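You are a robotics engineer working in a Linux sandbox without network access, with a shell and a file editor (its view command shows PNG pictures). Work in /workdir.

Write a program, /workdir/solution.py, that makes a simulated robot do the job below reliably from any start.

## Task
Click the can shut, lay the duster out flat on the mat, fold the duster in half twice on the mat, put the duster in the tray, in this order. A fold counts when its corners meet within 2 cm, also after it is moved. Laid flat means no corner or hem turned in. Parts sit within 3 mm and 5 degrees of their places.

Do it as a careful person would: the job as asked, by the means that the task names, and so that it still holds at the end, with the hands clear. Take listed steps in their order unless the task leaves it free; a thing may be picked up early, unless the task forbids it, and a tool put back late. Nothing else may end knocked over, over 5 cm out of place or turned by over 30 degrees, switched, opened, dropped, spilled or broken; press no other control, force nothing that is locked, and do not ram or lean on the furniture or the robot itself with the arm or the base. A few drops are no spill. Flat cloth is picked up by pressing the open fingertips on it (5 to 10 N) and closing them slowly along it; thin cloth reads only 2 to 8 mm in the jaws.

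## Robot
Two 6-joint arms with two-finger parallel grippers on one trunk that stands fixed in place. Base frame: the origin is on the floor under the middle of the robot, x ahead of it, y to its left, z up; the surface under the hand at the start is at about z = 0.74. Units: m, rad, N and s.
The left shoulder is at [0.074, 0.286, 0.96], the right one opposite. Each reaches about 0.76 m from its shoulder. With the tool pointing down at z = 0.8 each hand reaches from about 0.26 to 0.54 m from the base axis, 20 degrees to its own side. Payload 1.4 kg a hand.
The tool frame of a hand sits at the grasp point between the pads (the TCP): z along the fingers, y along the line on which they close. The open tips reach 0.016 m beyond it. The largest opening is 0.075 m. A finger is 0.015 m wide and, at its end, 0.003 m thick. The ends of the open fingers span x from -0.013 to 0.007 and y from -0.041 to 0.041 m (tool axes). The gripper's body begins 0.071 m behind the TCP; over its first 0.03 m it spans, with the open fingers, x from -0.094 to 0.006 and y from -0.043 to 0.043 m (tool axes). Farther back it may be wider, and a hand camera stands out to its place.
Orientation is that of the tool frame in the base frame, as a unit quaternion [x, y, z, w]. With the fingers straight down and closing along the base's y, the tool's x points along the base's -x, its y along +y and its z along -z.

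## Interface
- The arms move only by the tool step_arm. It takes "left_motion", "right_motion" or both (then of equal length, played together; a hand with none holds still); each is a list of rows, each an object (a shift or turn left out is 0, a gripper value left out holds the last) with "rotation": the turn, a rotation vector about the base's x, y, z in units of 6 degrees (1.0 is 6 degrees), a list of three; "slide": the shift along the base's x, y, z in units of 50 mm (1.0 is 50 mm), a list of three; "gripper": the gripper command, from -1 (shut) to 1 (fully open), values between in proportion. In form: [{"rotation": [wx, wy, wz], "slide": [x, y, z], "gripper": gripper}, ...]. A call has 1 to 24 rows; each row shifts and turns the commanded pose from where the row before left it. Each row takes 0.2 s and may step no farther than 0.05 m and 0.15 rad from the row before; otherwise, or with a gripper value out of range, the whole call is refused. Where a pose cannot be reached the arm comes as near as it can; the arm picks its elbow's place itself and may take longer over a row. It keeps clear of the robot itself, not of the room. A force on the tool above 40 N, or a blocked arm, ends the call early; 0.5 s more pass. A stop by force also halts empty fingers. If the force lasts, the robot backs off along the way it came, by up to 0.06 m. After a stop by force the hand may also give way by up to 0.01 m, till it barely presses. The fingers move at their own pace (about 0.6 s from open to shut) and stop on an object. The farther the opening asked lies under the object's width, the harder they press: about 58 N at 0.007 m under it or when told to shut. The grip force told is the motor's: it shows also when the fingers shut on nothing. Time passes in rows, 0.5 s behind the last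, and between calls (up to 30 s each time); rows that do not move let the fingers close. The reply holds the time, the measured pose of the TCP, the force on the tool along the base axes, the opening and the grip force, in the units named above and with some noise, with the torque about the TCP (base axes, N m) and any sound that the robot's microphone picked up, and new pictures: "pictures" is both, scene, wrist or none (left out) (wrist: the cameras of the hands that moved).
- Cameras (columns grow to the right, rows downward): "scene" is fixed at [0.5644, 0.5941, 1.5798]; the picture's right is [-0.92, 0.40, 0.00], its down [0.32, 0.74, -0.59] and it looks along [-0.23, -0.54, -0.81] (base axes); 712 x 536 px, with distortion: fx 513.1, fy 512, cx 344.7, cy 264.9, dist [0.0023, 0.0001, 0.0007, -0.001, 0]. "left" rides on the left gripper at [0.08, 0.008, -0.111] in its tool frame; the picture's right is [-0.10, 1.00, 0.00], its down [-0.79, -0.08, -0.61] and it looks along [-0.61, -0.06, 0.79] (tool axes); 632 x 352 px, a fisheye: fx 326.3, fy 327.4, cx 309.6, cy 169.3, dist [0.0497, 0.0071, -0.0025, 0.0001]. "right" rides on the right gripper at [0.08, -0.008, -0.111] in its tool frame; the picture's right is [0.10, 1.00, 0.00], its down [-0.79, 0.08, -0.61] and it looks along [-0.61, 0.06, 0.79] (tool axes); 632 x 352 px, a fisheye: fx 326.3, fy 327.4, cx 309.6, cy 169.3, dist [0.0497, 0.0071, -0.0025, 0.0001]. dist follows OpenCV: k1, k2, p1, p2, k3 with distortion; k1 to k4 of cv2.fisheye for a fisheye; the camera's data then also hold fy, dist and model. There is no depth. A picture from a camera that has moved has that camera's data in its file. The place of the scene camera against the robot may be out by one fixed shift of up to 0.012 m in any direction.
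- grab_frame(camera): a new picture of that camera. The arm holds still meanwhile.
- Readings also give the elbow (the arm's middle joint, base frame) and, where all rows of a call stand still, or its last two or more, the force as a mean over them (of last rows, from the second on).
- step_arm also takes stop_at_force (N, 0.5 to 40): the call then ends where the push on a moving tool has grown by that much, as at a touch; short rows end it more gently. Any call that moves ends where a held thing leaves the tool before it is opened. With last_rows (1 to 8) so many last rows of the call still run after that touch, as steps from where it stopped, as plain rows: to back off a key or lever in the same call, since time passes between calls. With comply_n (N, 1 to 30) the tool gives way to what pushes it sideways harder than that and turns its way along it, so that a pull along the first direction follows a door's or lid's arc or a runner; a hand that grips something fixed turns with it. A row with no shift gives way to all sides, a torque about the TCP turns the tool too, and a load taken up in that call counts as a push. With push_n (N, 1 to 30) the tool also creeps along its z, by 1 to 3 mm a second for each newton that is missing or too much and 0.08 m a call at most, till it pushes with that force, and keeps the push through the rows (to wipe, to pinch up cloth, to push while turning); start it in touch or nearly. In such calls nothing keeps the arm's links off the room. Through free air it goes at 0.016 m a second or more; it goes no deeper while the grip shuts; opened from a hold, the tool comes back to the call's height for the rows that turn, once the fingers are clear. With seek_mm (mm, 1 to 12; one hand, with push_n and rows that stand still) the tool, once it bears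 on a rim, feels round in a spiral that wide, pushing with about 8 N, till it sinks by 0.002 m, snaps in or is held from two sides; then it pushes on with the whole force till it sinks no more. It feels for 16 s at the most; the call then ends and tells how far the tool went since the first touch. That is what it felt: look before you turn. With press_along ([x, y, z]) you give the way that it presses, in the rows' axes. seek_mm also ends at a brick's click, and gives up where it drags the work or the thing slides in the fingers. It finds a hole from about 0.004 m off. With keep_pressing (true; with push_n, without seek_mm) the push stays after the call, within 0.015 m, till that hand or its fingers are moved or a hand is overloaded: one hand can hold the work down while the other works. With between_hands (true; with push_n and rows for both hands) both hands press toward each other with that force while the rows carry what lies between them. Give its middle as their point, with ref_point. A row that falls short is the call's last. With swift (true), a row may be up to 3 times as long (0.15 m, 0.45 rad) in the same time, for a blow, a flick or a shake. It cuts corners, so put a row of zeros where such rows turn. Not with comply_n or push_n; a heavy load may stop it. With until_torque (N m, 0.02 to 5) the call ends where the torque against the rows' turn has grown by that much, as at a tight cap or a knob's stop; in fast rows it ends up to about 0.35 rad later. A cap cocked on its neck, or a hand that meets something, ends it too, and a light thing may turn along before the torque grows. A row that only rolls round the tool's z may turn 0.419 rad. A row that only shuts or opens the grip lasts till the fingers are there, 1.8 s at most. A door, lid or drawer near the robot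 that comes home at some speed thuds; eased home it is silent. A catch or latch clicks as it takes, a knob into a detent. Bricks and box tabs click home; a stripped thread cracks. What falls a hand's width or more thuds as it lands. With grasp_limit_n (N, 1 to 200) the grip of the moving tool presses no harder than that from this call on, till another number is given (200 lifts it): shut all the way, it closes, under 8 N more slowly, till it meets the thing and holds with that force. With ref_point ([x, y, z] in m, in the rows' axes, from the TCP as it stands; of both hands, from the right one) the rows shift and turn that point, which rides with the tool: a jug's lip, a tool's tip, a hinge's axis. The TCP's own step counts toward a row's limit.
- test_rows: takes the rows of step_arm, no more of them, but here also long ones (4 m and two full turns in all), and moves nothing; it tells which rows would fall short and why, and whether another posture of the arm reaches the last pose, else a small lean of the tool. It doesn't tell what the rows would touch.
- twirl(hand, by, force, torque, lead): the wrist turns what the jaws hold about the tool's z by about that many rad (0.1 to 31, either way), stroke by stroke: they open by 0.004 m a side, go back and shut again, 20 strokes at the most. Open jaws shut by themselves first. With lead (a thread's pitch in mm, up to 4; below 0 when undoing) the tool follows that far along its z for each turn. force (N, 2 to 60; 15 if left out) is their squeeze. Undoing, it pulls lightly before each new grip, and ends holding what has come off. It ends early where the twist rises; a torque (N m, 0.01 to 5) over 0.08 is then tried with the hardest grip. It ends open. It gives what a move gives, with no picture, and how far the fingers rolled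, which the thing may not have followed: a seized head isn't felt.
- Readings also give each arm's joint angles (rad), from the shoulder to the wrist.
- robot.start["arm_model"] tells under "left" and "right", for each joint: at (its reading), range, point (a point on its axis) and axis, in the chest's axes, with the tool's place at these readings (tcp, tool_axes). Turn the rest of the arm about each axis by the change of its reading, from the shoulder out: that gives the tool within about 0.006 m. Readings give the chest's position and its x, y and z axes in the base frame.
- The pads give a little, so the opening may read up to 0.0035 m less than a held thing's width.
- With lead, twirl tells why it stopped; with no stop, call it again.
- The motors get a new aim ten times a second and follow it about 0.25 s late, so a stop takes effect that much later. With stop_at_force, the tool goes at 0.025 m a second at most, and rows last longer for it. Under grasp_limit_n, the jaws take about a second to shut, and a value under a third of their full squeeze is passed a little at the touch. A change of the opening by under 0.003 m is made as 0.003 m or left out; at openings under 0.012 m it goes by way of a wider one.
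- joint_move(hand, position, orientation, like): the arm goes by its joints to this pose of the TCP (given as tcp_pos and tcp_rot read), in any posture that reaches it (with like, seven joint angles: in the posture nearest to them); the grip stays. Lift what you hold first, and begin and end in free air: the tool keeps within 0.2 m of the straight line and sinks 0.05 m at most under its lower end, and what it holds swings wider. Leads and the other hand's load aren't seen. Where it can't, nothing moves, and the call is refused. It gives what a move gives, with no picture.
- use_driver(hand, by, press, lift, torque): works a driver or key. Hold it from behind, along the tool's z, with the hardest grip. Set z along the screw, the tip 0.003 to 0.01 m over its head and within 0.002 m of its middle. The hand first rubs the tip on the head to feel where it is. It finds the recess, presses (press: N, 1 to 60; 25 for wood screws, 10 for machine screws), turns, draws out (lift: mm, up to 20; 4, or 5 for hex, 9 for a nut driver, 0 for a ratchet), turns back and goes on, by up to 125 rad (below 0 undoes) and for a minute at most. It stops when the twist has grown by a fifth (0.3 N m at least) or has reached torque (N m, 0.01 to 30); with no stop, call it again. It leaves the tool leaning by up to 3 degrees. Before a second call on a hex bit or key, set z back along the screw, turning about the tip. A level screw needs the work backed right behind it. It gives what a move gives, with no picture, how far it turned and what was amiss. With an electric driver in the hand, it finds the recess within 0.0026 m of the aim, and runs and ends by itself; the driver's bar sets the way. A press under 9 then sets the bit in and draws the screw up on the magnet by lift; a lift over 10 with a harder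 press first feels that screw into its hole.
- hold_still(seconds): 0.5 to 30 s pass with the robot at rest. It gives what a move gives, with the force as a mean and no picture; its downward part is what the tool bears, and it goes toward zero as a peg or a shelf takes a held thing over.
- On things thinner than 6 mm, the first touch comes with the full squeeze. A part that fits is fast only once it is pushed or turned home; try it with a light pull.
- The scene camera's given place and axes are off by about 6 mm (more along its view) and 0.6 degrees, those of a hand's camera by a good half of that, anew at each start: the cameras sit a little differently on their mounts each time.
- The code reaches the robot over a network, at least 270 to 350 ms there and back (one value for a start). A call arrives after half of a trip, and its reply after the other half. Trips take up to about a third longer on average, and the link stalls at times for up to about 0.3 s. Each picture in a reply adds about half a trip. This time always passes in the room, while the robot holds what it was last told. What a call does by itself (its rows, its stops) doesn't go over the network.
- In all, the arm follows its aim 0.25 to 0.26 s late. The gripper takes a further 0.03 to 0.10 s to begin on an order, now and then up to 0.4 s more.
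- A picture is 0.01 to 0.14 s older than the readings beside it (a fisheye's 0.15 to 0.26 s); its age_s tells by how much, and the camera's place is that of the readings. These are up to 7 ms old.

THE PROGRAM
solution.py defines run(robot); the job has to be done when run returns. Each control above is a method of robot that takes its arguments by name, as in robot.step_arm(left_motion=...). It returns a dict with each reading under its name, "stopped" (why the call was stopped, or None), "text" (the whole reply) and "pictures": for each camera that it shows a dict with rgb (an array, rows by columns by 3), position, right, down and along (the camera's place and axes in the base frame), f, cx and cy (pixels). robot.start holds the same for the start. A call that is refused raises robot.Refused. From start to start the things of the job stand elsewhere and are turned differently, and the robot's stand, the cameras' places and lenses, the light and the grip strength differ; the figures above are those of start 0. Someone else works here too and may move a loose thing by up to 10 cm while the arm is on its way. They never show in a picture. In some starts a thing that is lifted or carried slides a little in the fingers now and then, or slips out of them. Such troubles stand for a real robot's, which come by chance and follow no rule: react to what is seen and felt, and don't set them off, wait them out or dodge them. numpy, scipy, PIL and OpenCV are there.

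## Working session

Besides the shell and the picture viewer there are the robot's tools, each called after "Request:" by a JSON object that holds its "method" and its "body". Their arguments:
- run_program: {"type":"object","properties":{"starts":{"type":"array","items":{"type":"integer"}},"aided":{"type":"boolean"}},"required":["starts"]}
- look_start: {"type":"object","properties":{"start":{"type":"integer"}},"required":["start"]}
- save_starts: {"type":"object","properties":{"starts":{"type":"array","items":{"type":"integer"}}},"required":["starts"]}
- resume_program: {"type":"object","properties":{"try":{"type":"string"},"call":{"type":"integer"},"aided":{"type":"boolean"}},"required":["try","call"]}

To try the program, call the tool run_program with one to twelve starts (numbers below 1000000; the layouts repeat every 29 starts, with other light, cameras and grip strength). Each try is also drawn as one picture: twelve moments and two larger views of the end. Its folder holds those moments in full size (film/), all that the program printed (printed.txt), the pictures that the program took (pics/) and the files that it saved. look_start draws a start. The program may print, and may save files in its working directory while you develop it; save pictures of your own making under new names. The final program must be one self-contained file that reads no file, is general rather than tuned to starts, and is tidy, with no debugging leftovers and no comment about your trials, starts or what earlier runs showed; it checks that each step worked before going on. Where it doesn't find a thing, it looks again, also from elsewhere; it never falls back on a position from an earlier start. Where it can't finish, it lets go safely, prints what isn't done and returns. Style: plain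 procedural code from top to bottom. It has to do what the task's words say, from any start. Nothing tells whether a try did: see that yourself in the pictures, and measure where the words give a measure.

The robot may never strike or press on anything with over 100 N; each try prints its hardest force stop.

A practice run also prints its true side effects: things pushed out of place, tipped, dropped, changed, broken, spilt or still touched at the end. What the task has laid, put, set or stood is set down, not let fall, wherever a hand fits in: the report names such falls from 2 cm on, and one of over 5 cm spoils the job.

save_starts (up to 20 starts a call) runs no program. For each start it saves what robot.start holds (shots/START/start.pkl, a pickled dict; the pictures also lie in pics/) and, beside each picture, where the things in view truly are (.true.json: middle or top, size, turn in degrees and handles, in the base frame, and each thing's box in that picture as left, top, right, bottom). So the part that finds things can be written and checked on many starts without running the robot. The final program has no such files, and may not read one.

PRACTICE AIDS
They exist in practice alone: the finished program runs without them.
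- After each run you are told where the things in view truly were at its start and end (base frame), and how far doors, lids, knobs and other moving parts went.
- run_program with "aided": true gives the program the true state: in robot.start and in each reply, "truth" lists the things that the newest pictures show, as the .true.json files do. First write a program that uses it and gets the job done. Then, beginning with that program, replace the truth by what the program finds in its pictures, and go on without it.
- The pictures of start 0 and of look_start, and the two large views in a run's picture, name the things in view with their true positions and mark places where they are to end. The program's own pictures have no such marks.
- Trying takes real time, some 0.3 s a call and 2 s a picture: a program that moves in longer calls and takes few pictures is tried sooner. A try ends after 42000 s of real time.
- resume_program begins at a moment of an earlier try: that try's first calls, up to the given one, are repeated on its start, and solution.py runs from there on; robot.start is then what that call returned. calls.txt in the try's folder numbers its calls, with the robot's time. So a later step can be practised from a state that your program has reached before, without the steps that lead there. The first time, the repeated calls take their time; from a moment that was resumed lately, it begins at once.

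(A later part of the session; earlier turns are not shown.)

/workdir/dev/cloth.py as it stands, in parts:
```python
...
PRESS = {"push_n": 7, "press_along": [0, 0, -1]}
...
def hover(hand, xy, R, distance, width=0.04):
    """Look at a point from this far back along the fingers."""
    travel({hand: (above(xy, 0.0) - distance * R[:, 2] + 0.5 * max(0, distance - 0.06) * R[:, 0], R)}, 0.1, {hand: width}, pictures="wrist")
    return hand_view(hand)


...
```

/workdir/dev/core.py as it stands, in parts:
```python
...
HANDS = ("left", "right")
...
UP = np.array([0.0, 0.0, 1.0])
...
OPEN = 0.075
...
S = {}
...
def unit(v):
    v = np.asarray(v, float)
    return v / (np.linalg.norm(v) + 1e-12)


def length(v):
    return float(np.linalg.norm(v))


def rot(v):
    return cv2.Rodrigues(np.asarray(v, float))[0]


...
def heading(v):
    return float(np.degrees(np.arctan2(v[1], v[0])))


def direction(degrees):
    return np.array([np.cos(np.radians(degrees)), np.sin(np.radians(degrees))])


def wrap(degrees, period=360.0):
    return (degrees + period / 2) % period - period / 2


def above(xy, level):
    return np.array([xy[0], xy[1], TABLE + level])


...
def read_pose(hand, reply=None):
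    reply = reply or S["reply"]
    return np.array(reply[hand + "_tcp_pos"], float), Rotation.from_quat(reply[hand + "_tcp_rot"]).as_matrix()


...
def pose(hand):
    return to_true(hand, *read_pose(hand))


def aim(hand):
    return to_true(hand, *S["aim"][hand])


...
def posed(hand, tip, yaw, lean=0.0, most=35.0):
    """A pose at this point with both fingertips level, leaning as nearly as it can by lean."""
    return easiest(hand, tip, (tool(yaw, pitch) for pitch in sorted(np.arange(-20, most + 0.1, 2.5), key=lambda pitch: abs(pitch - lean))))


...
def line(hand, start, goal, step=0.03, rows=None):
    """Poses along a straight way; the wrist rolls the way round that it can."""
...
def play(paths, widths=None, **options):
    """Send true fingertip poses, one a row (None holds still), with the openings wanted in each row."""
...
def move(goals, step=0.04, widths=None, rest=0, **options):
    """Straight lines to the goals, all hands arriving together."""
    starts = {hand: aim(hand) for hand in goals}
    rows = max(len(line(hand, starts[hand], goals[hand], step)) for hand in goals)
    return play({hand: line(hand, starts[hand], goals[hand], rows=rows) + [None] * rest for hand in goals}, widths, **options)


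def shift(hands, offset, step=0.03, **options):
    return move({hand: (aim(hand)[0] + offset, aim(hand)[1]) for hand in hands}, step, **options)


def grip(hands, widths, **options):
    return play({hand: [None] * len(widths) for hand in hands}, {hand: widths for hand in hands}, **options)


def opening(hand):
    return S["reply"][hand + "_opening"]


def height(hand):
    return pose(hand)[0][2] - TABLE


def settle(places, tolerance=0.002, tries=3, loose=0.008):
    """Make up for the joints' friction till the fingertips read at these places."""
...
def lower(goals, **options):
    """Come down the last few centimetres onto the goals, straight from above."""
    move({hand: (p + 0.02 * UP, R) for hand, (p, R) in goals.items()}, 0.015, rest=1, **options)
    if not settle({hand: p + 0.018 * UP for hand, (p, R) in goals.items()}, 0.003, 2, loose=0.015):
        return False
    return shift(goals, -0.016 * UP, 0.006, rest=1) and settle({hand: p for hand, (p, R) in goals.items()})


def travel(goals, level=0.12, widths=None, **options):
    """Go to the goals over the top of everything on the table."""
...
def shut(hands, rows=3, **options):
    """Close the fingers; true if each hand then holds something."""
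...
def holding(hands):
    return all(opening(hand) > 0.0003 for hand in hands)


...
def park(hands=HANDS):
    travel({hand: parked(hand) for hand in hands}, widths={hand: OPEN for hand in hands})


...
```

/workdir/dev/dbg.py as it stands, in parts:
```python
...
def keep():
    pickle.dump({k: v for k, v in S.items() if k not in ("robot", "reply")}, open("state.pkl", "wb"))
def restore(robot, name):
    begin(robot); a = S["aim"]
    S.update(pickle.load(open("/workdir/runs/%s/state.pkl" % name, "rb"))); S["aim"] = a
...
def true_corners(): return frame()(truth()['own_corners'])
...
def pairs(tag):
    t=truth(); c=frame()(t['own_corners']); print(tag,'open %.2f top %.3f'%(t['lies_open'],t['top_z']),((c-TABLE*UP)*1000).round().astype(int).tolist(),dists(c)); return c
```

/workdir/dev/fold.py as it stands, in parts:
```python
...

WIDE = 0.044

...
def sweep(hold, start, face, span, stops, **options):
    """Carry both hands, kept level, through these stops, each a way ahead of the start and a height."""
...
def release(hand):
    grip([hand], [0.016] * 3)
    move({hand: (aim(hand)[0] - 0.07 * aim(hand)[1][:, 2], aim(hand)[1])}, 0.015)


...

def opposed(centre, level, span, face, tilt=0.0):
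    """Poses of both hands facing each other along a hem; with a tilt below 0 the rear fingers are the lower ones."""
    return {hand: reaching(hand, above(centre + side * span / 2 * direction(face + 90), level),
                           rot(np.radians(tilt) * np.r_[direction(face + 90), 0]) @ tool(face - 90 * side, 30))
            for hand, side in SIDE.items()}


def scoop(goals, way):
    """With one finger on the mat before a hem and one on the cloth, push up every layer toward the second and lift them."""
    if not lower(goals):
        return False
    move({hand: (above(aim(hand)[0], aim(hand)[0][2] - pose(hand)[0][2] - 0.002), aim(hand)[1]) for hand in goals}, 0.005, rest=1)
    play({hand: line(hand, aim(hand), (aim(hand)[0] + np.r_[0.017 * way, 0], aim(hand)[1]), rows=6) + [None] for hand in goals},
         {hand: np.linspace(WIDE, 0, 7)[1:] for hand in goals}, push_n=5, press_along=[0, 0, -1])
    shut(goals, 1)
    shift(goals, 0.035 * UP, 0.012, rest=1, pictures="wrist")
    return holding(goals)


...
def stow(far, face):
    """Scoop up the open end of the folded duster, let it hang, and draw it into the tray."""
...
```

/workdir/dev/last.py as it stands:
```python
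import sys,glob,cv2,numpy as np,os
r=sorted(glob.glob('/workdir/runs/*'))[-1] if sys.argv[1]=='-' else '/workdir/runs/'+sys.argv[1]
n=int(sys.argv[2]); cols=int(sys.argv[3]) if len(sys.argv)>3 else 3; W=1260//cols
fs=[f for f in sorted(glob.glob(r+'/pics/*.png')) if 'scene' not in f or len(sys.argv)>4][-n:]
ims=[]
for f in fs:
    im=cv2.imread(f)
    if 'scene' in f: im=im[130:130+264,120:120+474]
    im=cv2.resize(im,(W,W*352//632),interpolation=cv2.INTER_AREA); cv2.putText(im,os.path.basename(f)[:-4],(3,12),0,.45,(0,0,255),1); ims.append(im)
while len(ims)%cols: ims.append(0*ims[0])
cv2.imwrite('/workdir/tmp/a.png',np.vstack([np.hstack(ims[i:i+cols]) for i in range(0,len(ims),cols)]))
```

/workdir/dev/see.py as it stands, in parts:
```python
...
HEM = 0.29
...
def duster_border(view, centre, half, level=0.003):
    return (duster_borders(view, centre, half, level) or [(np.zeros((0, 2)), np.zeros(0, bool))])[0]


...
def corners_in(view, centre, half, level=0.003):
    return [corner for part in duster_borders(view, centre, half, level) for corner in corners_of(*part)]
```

View /workdir/tmp/a.png

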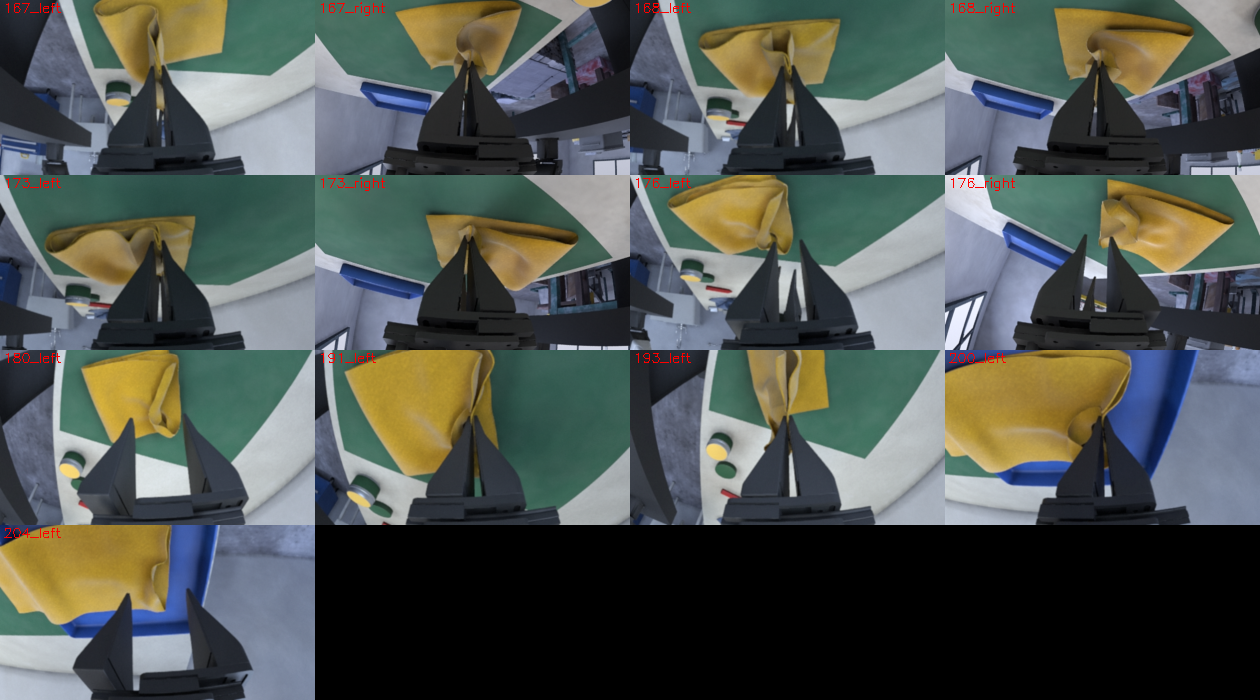

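```bash
cd /workdir/dev && awk '$2>270 && $2<290' ../runs/055_start5/calls.txt | tr '\n' ';'
python3 - <<'EOF'
s=open('fold.py').read()
s=s.replace('''    move({hand: (above(aim(hand)[0], aim(hand)[0][2] - pose(hand)[0][2] - 0.002), aim(hand)[1]) for hand in goals}, 0.005, rest=1)
''','''    grip(goals, [WIDE] * 5, push_n=4, press_along=[0, 0, -1])
''')
open('fold.py','w').write(s)
EOF
cat > e26.py <<'EOF'
def run(robot):
    restore(robot,'055_start5'); far,face=S['open_end']; span=0.108; print(far,face)
    end = far["left"] - (0.02 + span / 2) * direction(face + 90) - 0.034 * direction(face)
    S['aim']={h:read_pose(h) for h in HANDS}
    grip(HANDS,[0.02]*4); pairs('open')
    sweep(opposed,end,face,span,[(0.015,0.011),(0.03,0.01)],pictures='wrist'); pairs('on flap')
    grip(HANDS,[0.02]*8,push_n=4,press_along=[0,0,-1],pictures='wrist'); pairs('pressed')
    shift(HANDS,0.045*UP,0.015,rest=1,pictures='wrist'); pairs('after 1 s')
    lower(opposed(end+0.03*direction(face),0.015,span,face))
    grip(HANDS,[0.02]*8,push_n=4,press_along=[0,0,-1],pictures='wrist'); pairs('pressed')
    robot.hold_still(seconds=25)
    shift(HANDS,0.045*UP,0.015,rest=1,pictures='wrist'); pairs('after 25 s')
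    park(); keep()
    print(stow(*S['open_end'])); park(); pairs('stowed'); keep()
EOF
./mk.sh core.py things.py can.py tray.py see.py cloth.py fold.py dbg.py e26.py
```

```text
133 270.1 s grab_frame;134 271.8 s step_arm;135 273.0 s step_arm;136 274.3 s step_arm;137 275.3 s step_arm;138 276.0 s grab_frame;139 283.4 s step_arm;140 285.9 s step_arm;141 286.6 s grab_frame;dups ['play']
```

Request:
{"method": "resume_program", "body": {"try": "055_start5", "call": 137, "aided": true}}

```text
start 5: the program ran to its end; ended at 385 s after 43 calls; force stops 0; side effects: none; picture: runs/056_start5/film.png
truly, at the start (base frame, m): wax can middle [0.385, -0.018, 0.759], turned 49.0 degrees; wax can lid middle [0.328, -0.136, 0.746], turned 102.0 degrees; duster middle [0.566, -0.032, 0.761], its own corners [[0.52, 0.029, 0.741], [0.477, -0.042, 0.762], [0.624, -0.02, 0.742], [0.635, 0.037, 0.754]], 22% lying open; mat top [0.46, 0.205, 0.74], turned -90.0 degrees; tray top [0.529, 0.399, 0.744], turned -69.0 degrees; crayon middle [0.371, -0.261, 0.748], turned -20.0 degrees; tray middle [0.529, 0.399, 0.755], turned -69.0 degrees
truly, at the end (base frame, m): wax can middle [0.306, -0.043, 0.759], turned 45.0 degrees; wax can lid middle [0.328, -0.136, 0.746], turned 102.0 degrees; duster middle [0.512, 0.454, 0.75], its own corners [[0.441, 0.324, 0.741], [0.446, 0.591, 0.758], [0.452, 0.592, 0.757], [0.437, 0.32, 0.741]], 48% lying open; mat top [0.46, 0.205, 0.74], turned -90.0 degrees; tray top [0.503, 0.522, 0.744], turned -90.0 degrees; crayon middle [0.371, -0.261, 0.748], turned -20.0 degrees; blue shorts middle [0.475, -0.525, 0.766], its own corners (two of the hem, then the upper outer ends) [[0.503, -0.448, 0.741], [0.511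, -0.625, 0.741], [0.47, -0.514, 0.761], [0.5, -0.505, 0.768]], the middle of its top edge [0.515, -0.454, 0.765], 21% lying open; tray middle [0.503, 0.522, 0.755], turned -90.0 degrees
{'left': array([0.414, 0.229]), 'right': array([0.478, 0.092])} 24.985858101214745
open open 0.24 top 0.774 [[412, 226, 11], [383, 201, 30], [382, 202, 13], [416, 226, 1]] [4, 2, 4, 1, 4, 5]
on flap open 0.24 top 0.766 [[416, 232, 7], [420, 221, 26], [415, 212, 11], [419, 231, 1]] [2, 2, 2, 1, 2, 3]
pressed open 0.24 top 0.765 [[416, 232, 2], [418, 223, 18], [412, 212, 5], [419, 231, 1]] [2, 2, 2, 0, 2, 2]
after 1 s open 0.25 top 0.767 [[416, 232, 7], [429, 224, 20], [402, 208, 25], [418, 231, 1]] [2, 3, 4, 1, 3, 2]
pressed open 0.25 top 0.777 [[416, 232, 7], [430, 225, 18], [428, 215, 22], [418, 231, 1]] [2, 1, 3, 1, 3, 2]
after 25 s open 0.25 top 0.772 [[416, 233, 7], [430, 225, 18], [425, 218, 22], [418, 231, 1]] [2, 1, 3, 1, 2, 2]
[0.457 0.174]
stack open 0.24 top 0.777 [[417, 233, 6], [419, 217, 33], [418, 212, 35], [419, 231, 1]] [3, 1, 4, 1, 4, 3]
lifted open 0.23 top 0.906 [[417, 233, 7], [355, 188, 163], [357, 186, 166], [419, 231, 1]] [17, 0, 18, 1, 18, 18]
in open 0.45 top 0.786 [[444, 322, 1], [452, 585, 20], [457, 584, 20], [440, 318, 1]] [26, 1, 27, 1, 26, 27]
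True
stowed open 0.48 top 0.774 [[444, 322, 1], [449, 589, 18], [455, 590, 17], [440, 318, 1]] [27, 1, 27, 1, 27, 27]
```

```bash
cd /workdir/dev && python3 last.py - 17 4; cut -c1-170 $(ls -d ../runs/* | tail -1)/log.txt | grep -v "lower" | head -16
```

```text
283 run<<module> l [393 197  10] d[ 1 -1  2] y-64 p29 r-0.5 f[-2 -1  1] o20.3 r [438 102  10] d[ 1 -1  0] y-245 p31 r-3.4 f[1 0 0] o20.0  
285 sweep<run l [422 211  11] d[-3 -2  1] y-65 p30 r0.5 f[-3  0  2] o20.3 r [459 108  11] d[ 6  3 -1] y-245 p33 r-8.3 f[-1  0  1] o20.0  
288 run<<module> l [419 211   5] d[-1 -2 -5] y-65 p30 r-0.2 f[-5  1  7] o20.5 r [463 112   8] d[ 1 -1 -5] y-245 p33 r-9.5 f[-3 -1  5] o20.3  
291 run<<module> l [415 212  31] d[ 3 -2 13] y-65 p29 r-1.2 f[ 0  0 -2] o20.3 r [457 105  10] d[ 8  6 37] y-245 p33 r-7.5 f[ 1  1 -2] o20.0  
298 run<<module> l [426 209  15] d[-6 -2 -5] y-65 p30 r0.2 f[0 0 2] o20.3 r [464 112  17] d[ 3  0 -5] y-245 p33 r-9.4 f[0 2 1] o20.0  
326 run<<module> l [417 210  45] d[ 4 -3 11] y-65 p29 r-1.0 f[ 1  0 -2] o20.3 r [455 104  29] d[12  8 28] y-245 p33 r-6.9 f[ 1  0 -2] o20.0  
333 travel<park l [223 408 227] d[-3  2  3] y20 p0 r-0.3 f[-2 -2 -2] o75.1 r [ 218 -414  220] d[ 2  4 10] y-21 p-0 r0.1 f[-2  1 -1] o74.5  
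337 travel<hover l [428 197 119] d[ 2 -2  1] y-64 p0 r-0.4 f[-3  2 -1] o44.0  
348 scoop<stow l [443 169   5] d[-4 -3 -5] y-65 p0 r-5.6 f[-2  2  2] o44.0  
351 scoop<stow l [440 165   4] d[-15  -7  -6] y-65 p0 r-4.3 f[4 0 7] o2.7  
352 shut<scoop l [440 165   4] d[-15  -7  -6] y-65 p0 r-4.3 f[4 0 6] o2.7  
353 scoop<stow l [428 163  16] d[-4 -5 16] y-65 p-1 r-6.1 f[ 3  0 -1] o2.4  
357 stow<run l [388 144 152] d[ 0 -3 18] y-65 p-1 r-1.7 f[ 0  0 -2] o2.4  
362 stow<run l [506 483 169] d[-3 -2  1] y-1 p16 r0.9 f[-6 -3 -1] o2.4  
364 stow<run l [507 483 140] d[-4 -1 -5] y-1 p13 r0.1 f[-2 -1  0] o2.4  
366 stow<run l [505 521  87] d[-2  0 -2] y-0 p13 r0.4 f[-1 -2  0] o2.4  
```

View /workdir/tmp/a.png

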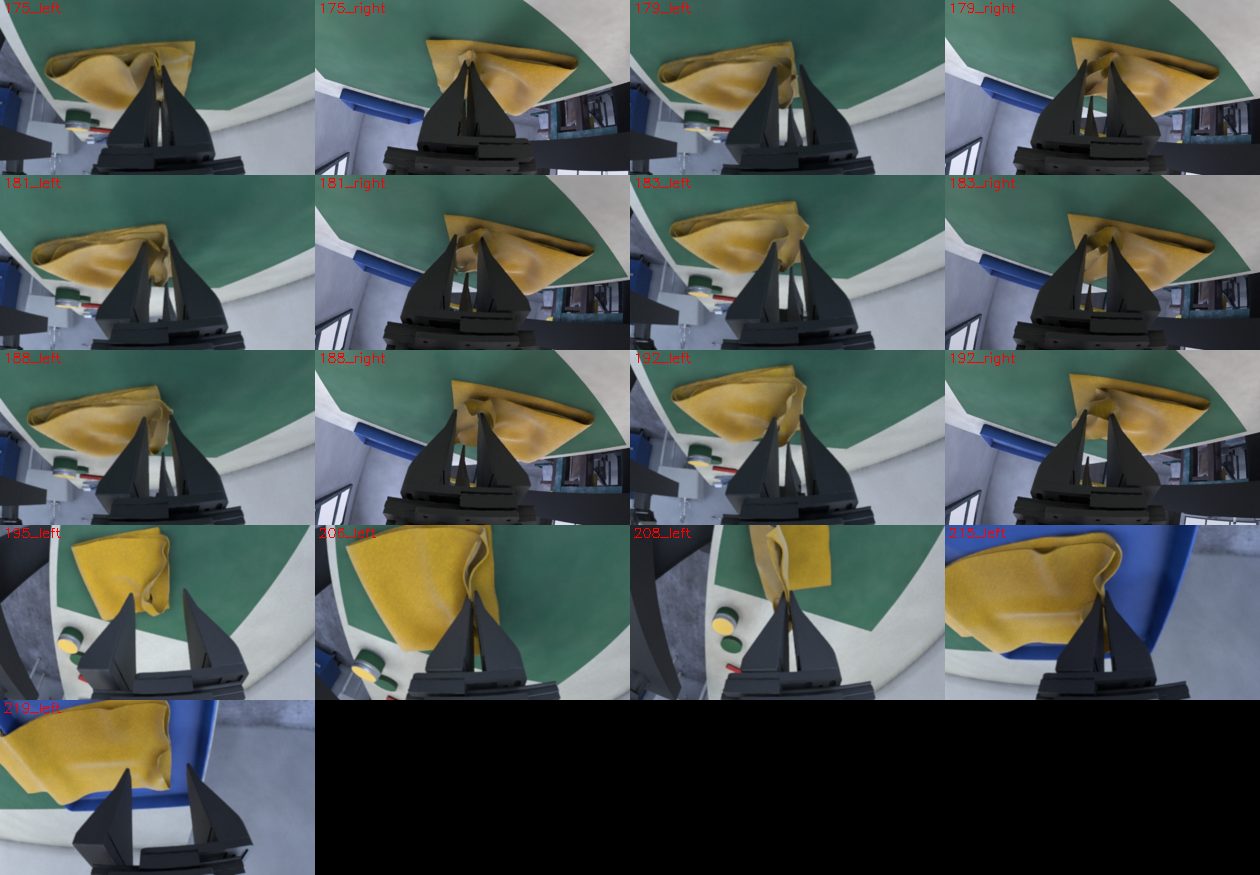

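```bash
cd /workdir/dev && cp fold.py fold_two.py && python3 - <<'EOF'
s=open('fold.py').read()
i=s.index('def opposed')
s=s[:i]+'''def find_end(spot, inward):
    """Look at an end of the folded duster from above; gives its right and left corners, seen from outside, or None."""
    yaw = inward - 90
    view = hover("left", spot - 0.035 * direction(yaw), posed("left", above(spot, 0.1), yaw)[1], 0.13, OPEN)
    ends = []
    for side in (-1, 1):
        near = spot + side * HEM / 4 * direction(inward + 90)
        tips = [c["tip"] for c in corners_in(view, spot, 0.14, 0.004) if abs(wrap(c["inward"] - inward + 45 * side)) < 30
                and 55 < c["angle"] < 125 and max(c["hems"]) > 0.02 and length(c["tip"] - near) < 0.05]
        ends.append(min(tips, key=lambda tip: tip @ direction(inward - 45 * side), default=None))
    print('end', ends)
    return None if any(tip is None for tip in ends) else ends


def scoop(spot, inward, yaw, layers):
    """With one finger on the mat before a hem and one on the cloth, push every layer up toward the second finger."""
    hand, way = "left", direction(inward)
    R = rot(-(0.001 + 0.0012 * layers) / WIDE * np.r_[direction(inward + 90), 0]) @ posed(hand, above(spot, 0), yaw)[1]
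    start = spot + (WIDE / 2 - 0.007) * way
    travel({hand: (above(start - 0.01 * way, 0.04), R)}, 0.05, {hand: WIDE})
    if not lower({hand: (above(start, 0.01), R)}):
        return False
    grip([hand], [WIDE] * 5, **PRESS)
    for shut_by in (1 / 3, 2 / 3, 1):
        behind = (start - pose(hand)[0][:2]) @ way + shut_by * WIDE / 2
        move({hand: (aim(hand)[0] + np.r_[behind * way, 0], R)}, 0.004, {hand: (1 - shut_by) * WIDE}, rest=2, **PRESS)
    shut([hand], 1)
    print(' scoop', (pose(hand)[0][:2] - spot) @ way, height(hand), opening(hand))
    return holding([hand])


def carry(start, way, yaw, stops, **options):
    """Take the left hand through these stops, each a way from the start and a height."""
    path, last = [], aim("left")
    for ahead, level in stops:
        goal = posed("left", above(start + ahead * way, level), yaw)
        path, last = path + line("left", last, goal, 0.018), goal
    return play({"left": path + [None] * 2}, **options)


def fold_again(near, far):
    """Take the strip's near end by its middle and carry it over onto the far end."""
    face = heading(far - near)
    yaw = face - 90
    ends = [find_end(far, face + 180, yaw), find_end(near, face, yaw)]
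    if None in ends:
        return False
    (d, c), (b, a) = ends
    inward, back = heading(a - b) - 90, heading(d - c) - 90
    if not scoop(a + 0.065 * unit(b - a), inward, inward - 90, 2):
        return False
    start = pose("left")[0][:2]
    bite, inset = (start - a) @ direction(inward), (start - a) @ unit(b - a)
    end = d + inset * unit(c - d) - bite * direction(back)
    way, far = unit(end - start), length(end - start)
    carry(start, way, inward - 90, [(0.02, 0.035)], pictures="wrist"); pairs('lifted')
    carry(start, way, back - 90, [(0.07, 0.085), (far / 2, 0.1), (far - 0.06, 0.07), (far - 0.01, 0.025)], pictures="wrist"); pairs('coming')
    settle({"left": above(end, 0.012)}, 0.003, 2); grip(["left"], [0], pictures="wrist"); pairs('over')
    grip(["left"], [0.02] * 4, pictures="wrist"); pairs('open')
    carry(end, way, back - 90, [(0.02, 0.01), (0.045, 0.01), (0.055, 0.09)], pictures="wrist"); pairs('swept')
    S["open_end"] = (c + d) / 2, back
    return True


def stow(spot, face):
    """Scoop up the open end of the folded duster, let it hang, and draw it into the tray."""
    hand, (middle, turn) = "left", S["tray"]
    view = hover(hand, spot, posed(hand, above(spot, 0.1), face - 90)[1], 0.09, OPEN)
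    border, sure = duster_border(view, spot, 0.1, 0.004)
    along, across = (border - spot) @ direction(face), (border - spot) @ direction(face + 90)
    spot = spot + along[sure & (np.abs(across) < 0.015)].max() * direction(face); print(spot)
    if not scoop(spot, face + 180, face - 90, 4):
        return False
    carry(pose(hand)[0][:2], -direction(face), face - 90, [(0.02, 0.04)], pictures="wrist"); pairs('stack')
    carry(spot, -direction(face), face - 90, [(0.07, 0.1), (0.07, 0.17)], pictures="wrist"); pairs('lifted')
    way = 90 + wrap(turn, 90)
    carry(middle, direction(way), way - 90, [(-0.05, 0.17)])
    carry(middle, direction(way), way - 90, [(-0.05, 0.135), (-0.01, 0.085), (0.04, 0.035), (0.048, 0.012)], pictures="wrist")
    pairs('in'); release(hand); grip([hand], [0.05], pictures="wrist")
    return True
'''
s=s.replace("WIDE = 0.044","WIDE = 0.036").replace("def find_end(spot, inward):","def find_end(spot, inward, yaw):").replace("    yaw = inward - 90\n    view","    view")
open('fold.py','w').write(s)
EOF
cat > e25.py <<'EOF'
def run(robot):
    restore(robot,'038_start5')
    c=true_corners(); face=heading(c[3]-c[2]); o=0.073*direction(face-90)
    print(fold_again(c[2,:2]+o,c[3,:2]+o)); park(); pairs('done'); keep()
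    print(stow(*S['open_end'])); park(); pairs('stowed'); keep()
EOF
./mk.sh core.py things.py can.py tray.py see.py cloth.py fold.py dbg.py e25.py
```

```text
dups ['play']
```

Request:
{"method": "resume_program", "body": {"try": "038_start5", "call": 114, "aided": true}}

```text
start 5: the program ran to its end; ended at 296 s after 35 calls; force stops 0; side effects: none; picture: runs/057_start5/film.png
truly, at the start (base frame, m): wax can middle [0.385, -0.018, 0.759], turned 49.0 degrees; wax can lid middle [0.328, -0.136, 0.746], turned 102.0 degrees; duster middle [0.566, -0.032, 0.761], its own corners [[0.52, 0.029, 0.741], [0.477, -0.042, 0.762], [0.624, -0.02, 0.742], [0.635, 0.037, 0.754]], 22% lying open; mat top [0.46, 0.205, 0.74], turned -90.0 degrees; tray top [0.529, 0.399, 0.744], turned -69.0 degrees; crayon middle [0.371, -0.261, 0.748], turned -20.0 degrees; tray middle [0.529, 0.399, 0.755], turned -69.0 degrees
truly, at the end (base frame, m): wax can middle [0.385, -0.018, 0.759], turned 49.0 degrees; wax can lid middle [0.328, -0.136, 0.746], turned 102.0 degrees; duster middle [0.499, 0.23, 0.746], its own corners [[0.546, 0.331, 0.749], [0.527, 0.323, 0.753], [0.39, 0.258, 0.749], [0.548, 0.329, 0.741]], 32% lying open; mat top [0.46, 0.205, 0.74], turned -90.0 degrees; tray middle [0.503, 0.522, 0.755], turned -90.0 degrees; crayon middle [0.371, -0.261, 0.748], turned -20.0 degrees; blue shorts middle [0.475, -0.525, 0.766], its own corners (two of the hem, then the upper outer ends) [[0.503, -0.448, 0.741], [0.511, -0.625, 0.741], [0.47, -0.514, 0.761], [0.5, -0.505, 0.768]], the middle of its top edge [0.515, -0.454, 0.765], 21% lying open
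end [array([0.533, 0.317]), array([0.613, 0.179])]
end [array([0.354, 0.034]), array([0.277, 0.162])]
 scoop 0.02917403796260985 0.0014330643023834355 0.0027
lifted open 0.49 top 0.777 [[532, 318, 9], [291, 168, 15], [281, 171, 3], [537, 315, 1]] [28, 2, 29, 1, 29, 29]
coming open 0.33 top 0.784 [[533, 318, 9], [515, 299, 24], [370, 249, 1], [537, 315, 1]] [3, 16, 18, 1, 18, 4]
over open 0.32 top 0.774 [[535, 318, 9], [519, 307, 19], [380, 250, 9], [537, 315, 1]] [2, 15, 17, 1, 17, 3]
open open 0.32 top 0.774 [[535, 317, 9], [518, 309, 16], [379, 250, 8], [537, 315, 1]] [2, 15, 17, 1, 17, 2]
swept open 0.32 top 0.774 [[549, 330, 9], [530, 322, 13], [393, 257, 9], [551, 328, 1]] [2, 15, 17, 1, 17, 2]
True
done open 0.32 top 0.774 [[549, 330, 9], [530, 322, 13], [393, 257, 9], [551, 328, 1]] [2, 15, 17, 1, 17, 2]
[0.591 0.259]
False
stowed open 0.32 top 0.774 [[548, 330, 9], [529, 322, 13], [392, 257, 9], [550, 328, 1]] [2, 15, 17, 1, 17, 2]
```

```bash
cd /workdir/dev && python3 last.py - 12 4; cut -c1-120 $(ls -d ../runs/* | tail -1)/log.txt | grep  "^... scoop"
```

```text
257 scoop<fold_again l [322 110   2] d[ 3  8 -9] y-58 p0 r5.2 f[0 0 6] o35.9  
258 scoop<fold_again l [322 111   1] d[ 8 10 -9] y-58 p0 r5.0 f[-3 -1  8] o24.3  
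260 scoop<fold_again l [329 119   1] d[10  7 -9] y-58 p-0 r4.9 f[-5  0  8] o12.2  
262 scoop<fold_again l [335 123   1] d[10  7 -9] y-58 p-0 r4.9 f[-5  0  9] o2.7  
```

View /workdir/tmp/a.png

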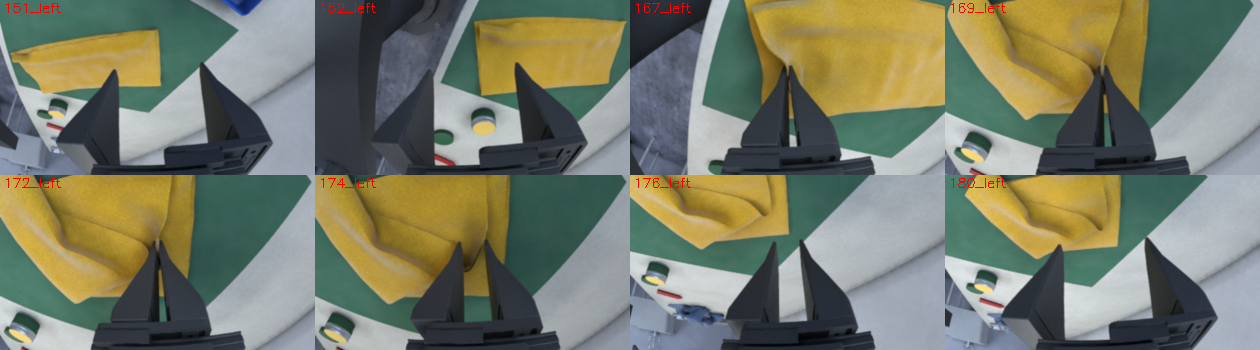

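```bash
cd /workdir/dev && cat > e26.py <<'EOF'
def scoop2(spot, inward, yaw, tilt, W, adv, pitch=0):
    hand, way = "left", direction(inward)
    R = rot(-np.radians(tilt) * np.r_[direction(inward + 90), 0]) @ posed(hand, above(spot, 0), yaw, pitch)[1]
    start = spot + (W / 2 - 0.008) * way
    travel({hand: (above(start - 0.01 * way, 0.04), R)}, 0.06, {hand: W})
    lower({hand: (above(start, 0.008+W/2*np.radians(tilt)), R)})
    grip([hand], [W] * 5, pictures='wrist', **PRESS)
    for k in (1 / 3, 2 / 3, 1):
        behind = (start - pose(hand)[0][:2]) @ way + k * adv
        move({hand: (aim(hand)[0] + np.r_[behind * way, -W/6*np.radians(tilt)], R)}, 0.004, {hand: (1 - k) * W}, rest=2, pictures='wrist', **PRESS)
    shut([hand], 1)
    print(' scoop', tilt, W, (pose(hand)[0][:2] - spot) @ way, height(hand), opening(hand))
    shift([hand],np.r_[0.01*way,0.04],0.012,rest=1,pictures='wrist'); print(opening(hand))
    shift([hand],-np.r_[0.02*way,0.028],0.012,rest=1); grip([hand],[0.02]*3); shift([hand],0.05*UP)
def run(robot):
    restore(robot,'038_start5')
    c=true_corners(); f=heading(c[3]-c[2]); u=direction(f); n=direction(f+90)
    scoop2(c[2,:2]-0.07*n,f,f-90,14,0.036,0.018)
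    c=true_corners(); scoop2(c[2,:2]+0.16*u+0.002*n,f-90,f,6,0.07,0.0)
    c=true_corners(); scoop2(c[3,:2]-0.06*n,f+180,f-90,25,0.04,0.02)
EOF
./mk.sh core.py things.py can.py tray.py see.py cloth.py fold.py dbg.py e26.py
cat > crop.py <<'EOF'
import sys,glob,cv2,numpy as np,os
r=sorted(glob.glob('/workdir/runs/*'))[-1] if sys.argv[1]=='-' else '/workdir/runs/'+sys.argv[1]
n=int(sys.argv[2]); cols=int(sys.argv[3]); W=1260//cols
fs=[f for f in sorted(glob.glob(r+'/pics/*.png')) if 'scene' not in f][-n:]
ims=[]
for f in fs:
    im=cv2.imread(f)[50:210,215:415]; im=np.clip(im*1.25,0,255).astype(np.uint8)
    im=cv2.resize(im,(W,W*160//200),interpolation=cv2.INTER_CUBIC); cv2.putText(im,os.path.basename(f)[:-4],(3,12),0,.45,(0,0,255),1); ims.append(im)
while len(ims)%cols: ims.append(0*ims[0])
cv2.imwrite('/workdir/tmp/a.png',np.vstack([np.hstack(ims[i:i+cols]) for i in range(0,len(ims),cols)]))
EOF
```

```text
dups ['play']
```

Request:
{"method": "resume_program", "body": {"try": "038_start5", "call": 114, "aided": true}}

```text
start 5: the program ran to its end; ended at 312 s after 46 calls; force stops 0; side effects: none; picture: runs/058_start5/film.png
truly, at the start (base frame, m): wax can middle [0.385, -0.018, 0.759], turned 49.0 degrees; wax can lid middle [0.328, -0.136, 0.746], turned 102.0 degrees; duster middle [0.566, -0.032, 0.761], its own corners [[0.52, 0.029, 0.741], [0.477, -0.042, 0.762], [0.624, -0.02, 0.742], [0.635, 0.037, 0.754]], 22% lying open; mat top [0.46, 0.205, 0.74], turned -90.0 degrees; tray top [0.529, 0.399, 0.744], turned -69.0 degrees; crayon middle [0.371, -0.261, 0.748], turned -20.0 degrees; tray middle [0.529, 0.399, 0.755], turned -69.0 degrees
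truly, at the end (base frame, m): wax can middle [0.385, -0.018, 0.759], turned 49.0 degrees; wax can lid middle [0.328, -0.136, 0.746], turned 102.0 degrees; duster middle [0.437, 0.177, 0.745], its own corners [[0.507, 0.312, 0.748], [0.285, 0.173, 0.742], [0.281, 0.168, 0.742], [0.517, 0.308, 0.741]], 46% lying open; mat top [0.46, 0.205, 0.74], turned -90.0 degrees; tray middle [0.503, 0.522, 0.755], turned -90.0 degrees; crayon middle [0.371, -0.261, 0.748], turned -20.0 degrees; blue shorts middle [0.475, -0.525, 0.766], its own corners (two of the hem, then the upper outer ends) [[0.503, -0.448, 0.741], [0.511, -0.625, 0.741], [0.47, -0.514, 0.761], [0.5, -0.505, 0.768]], the middle of its top edge [0.515, -0.454, 0.765], 21% lying open
 scoop 14 0.036 0.04385930424234964 0.006686589236775564 0.0022
0.0022
 scoop 6 0.07 0.028627198345943773 -0.00020177784368113905 0.0043
0.0038
 scoop 25 0.04 0.038646577923020634 0.035702799318383716 0.0
0.0
```

```bash
cd /workdir/dev && python3 crop.py - 15 5; cut -c1-120 $(ls -d ../runs/* | tail -1)/log.txt | grep  "^... scoop"
```

```text
252 scoop2<run l [322 106   5] d[ 4  7 -9] y-58 p0 r13.8 f[-1  0  5] o35.9  
254 scoop2<run l [323 106   3] d[ 9 10 -9] y-58 p0 r13.7 f[-4  0  8] o24.0  
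256 scoop2<run l [322 106   1] d[20 16 -9] y-58 p0 r11.4 f[-7 -2  9] o12.4  
258 scoop2<run l [348 129   7] d[10  1 -9] y-59 p-2 r15.0 f[-6  0 10] o2.2  
262 scoop2<run l [354 138  21] d[12 -2 17] y-59 p-2 r13.9 f[ 0  0 -2] o2.2  
263 scoop2<run l [347 124  11] d[ 2  1 -1] y-59 p-1 r14.4 f[0 1 1] o2.2  
265 scoop2<run l [348 122  10] d[1 3 0] y-59 p-0 r14.5 f[1 0 1] o20.0  
266 scoop2<run l [343 126  46] d[ 5  0 14] y-59 p-1 r14.3 f[ 1  0 -1] o20.0  
280 scoop2<run l [432 217   2] d[-1  0 -9] y31 p0 r-6.0 f[-2  1  5] o69.9  
281 scoop2<run l [429 221   1] d[ 2 -3 -9] y31 p0 r-5.0 f[0 2 6] o47.0  
284 scoop2<run l [428 221  -1] d[ 5 -6 -9] y31 p-0 r-4.8 f[-4  4  8] o21.9  
286 scoop2<run l [432 215   0] d[ 4 -5 -9] y31 p-1 r-5.6 f[-3  3 10] o4.3  
289 scoop2<run l [429 203  10] d[12 -2 21] y31 p-2 r-4.7 f[-1  1 -2] o3.8  
290 scoop2<run l [427 210   1] d[4 9 3] y32 p-2 r-6.1 f[ 3 -1  5] o4.1  
293 scoop2<run l [426 209   1] d[ 5 11  2] y32 p-2 r-6.4 f[-1  0  0] o20.0  
294 scoop2<run l [424 214  33] d[ 7  5 20] y32 p-2 r-5.9 f[ 0 -1  0] o20.0  
301 scoop2<run l [514 242  43] d[ 1  0 -9] y-35 p3 r-18.7 f[1 0 0] o40.0  
302 scoop2<run l [516 243  39] d[0 0 0] y-37 p4 r-19.0 f[-2  1  1] o27.0   left hand out of reach, approached as far as 
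303 scoop2<run l [512 243  36] d[0 0 0] y-38 p3 r-19.6 f[0 0 2] o13.0   left hand out of reach, approached as far as the
304 scoop2<run l [512 243  36] d[0 0 0] y-39 p3 r-19.6 f[-2  0  0] o0.0   left hand out of reach, approached as far as t
308 scoop2<run l [499 242  59] d[ 5 -4 17] y-39 p2 r-20.4 f[ 6  0 -1] o0.0  
309 scoop2<run l [496 242  57] d[0 0 0] y-38 p2 r-20.9 f[ 6  0 -1] o0.0   left hand out of reach, approached as far as t
311 scoop2<run l [496 243  56] d[ 0 -1  1] y-38 p2 r-21.1 f[0 1 0] o20.0  
312 scoop2<run l [494 243  68] d[0 0 0] y-38 p2 r-20.7 f[ 7 -1  0] o20.0   left hand out of reach, approached as far as 
```

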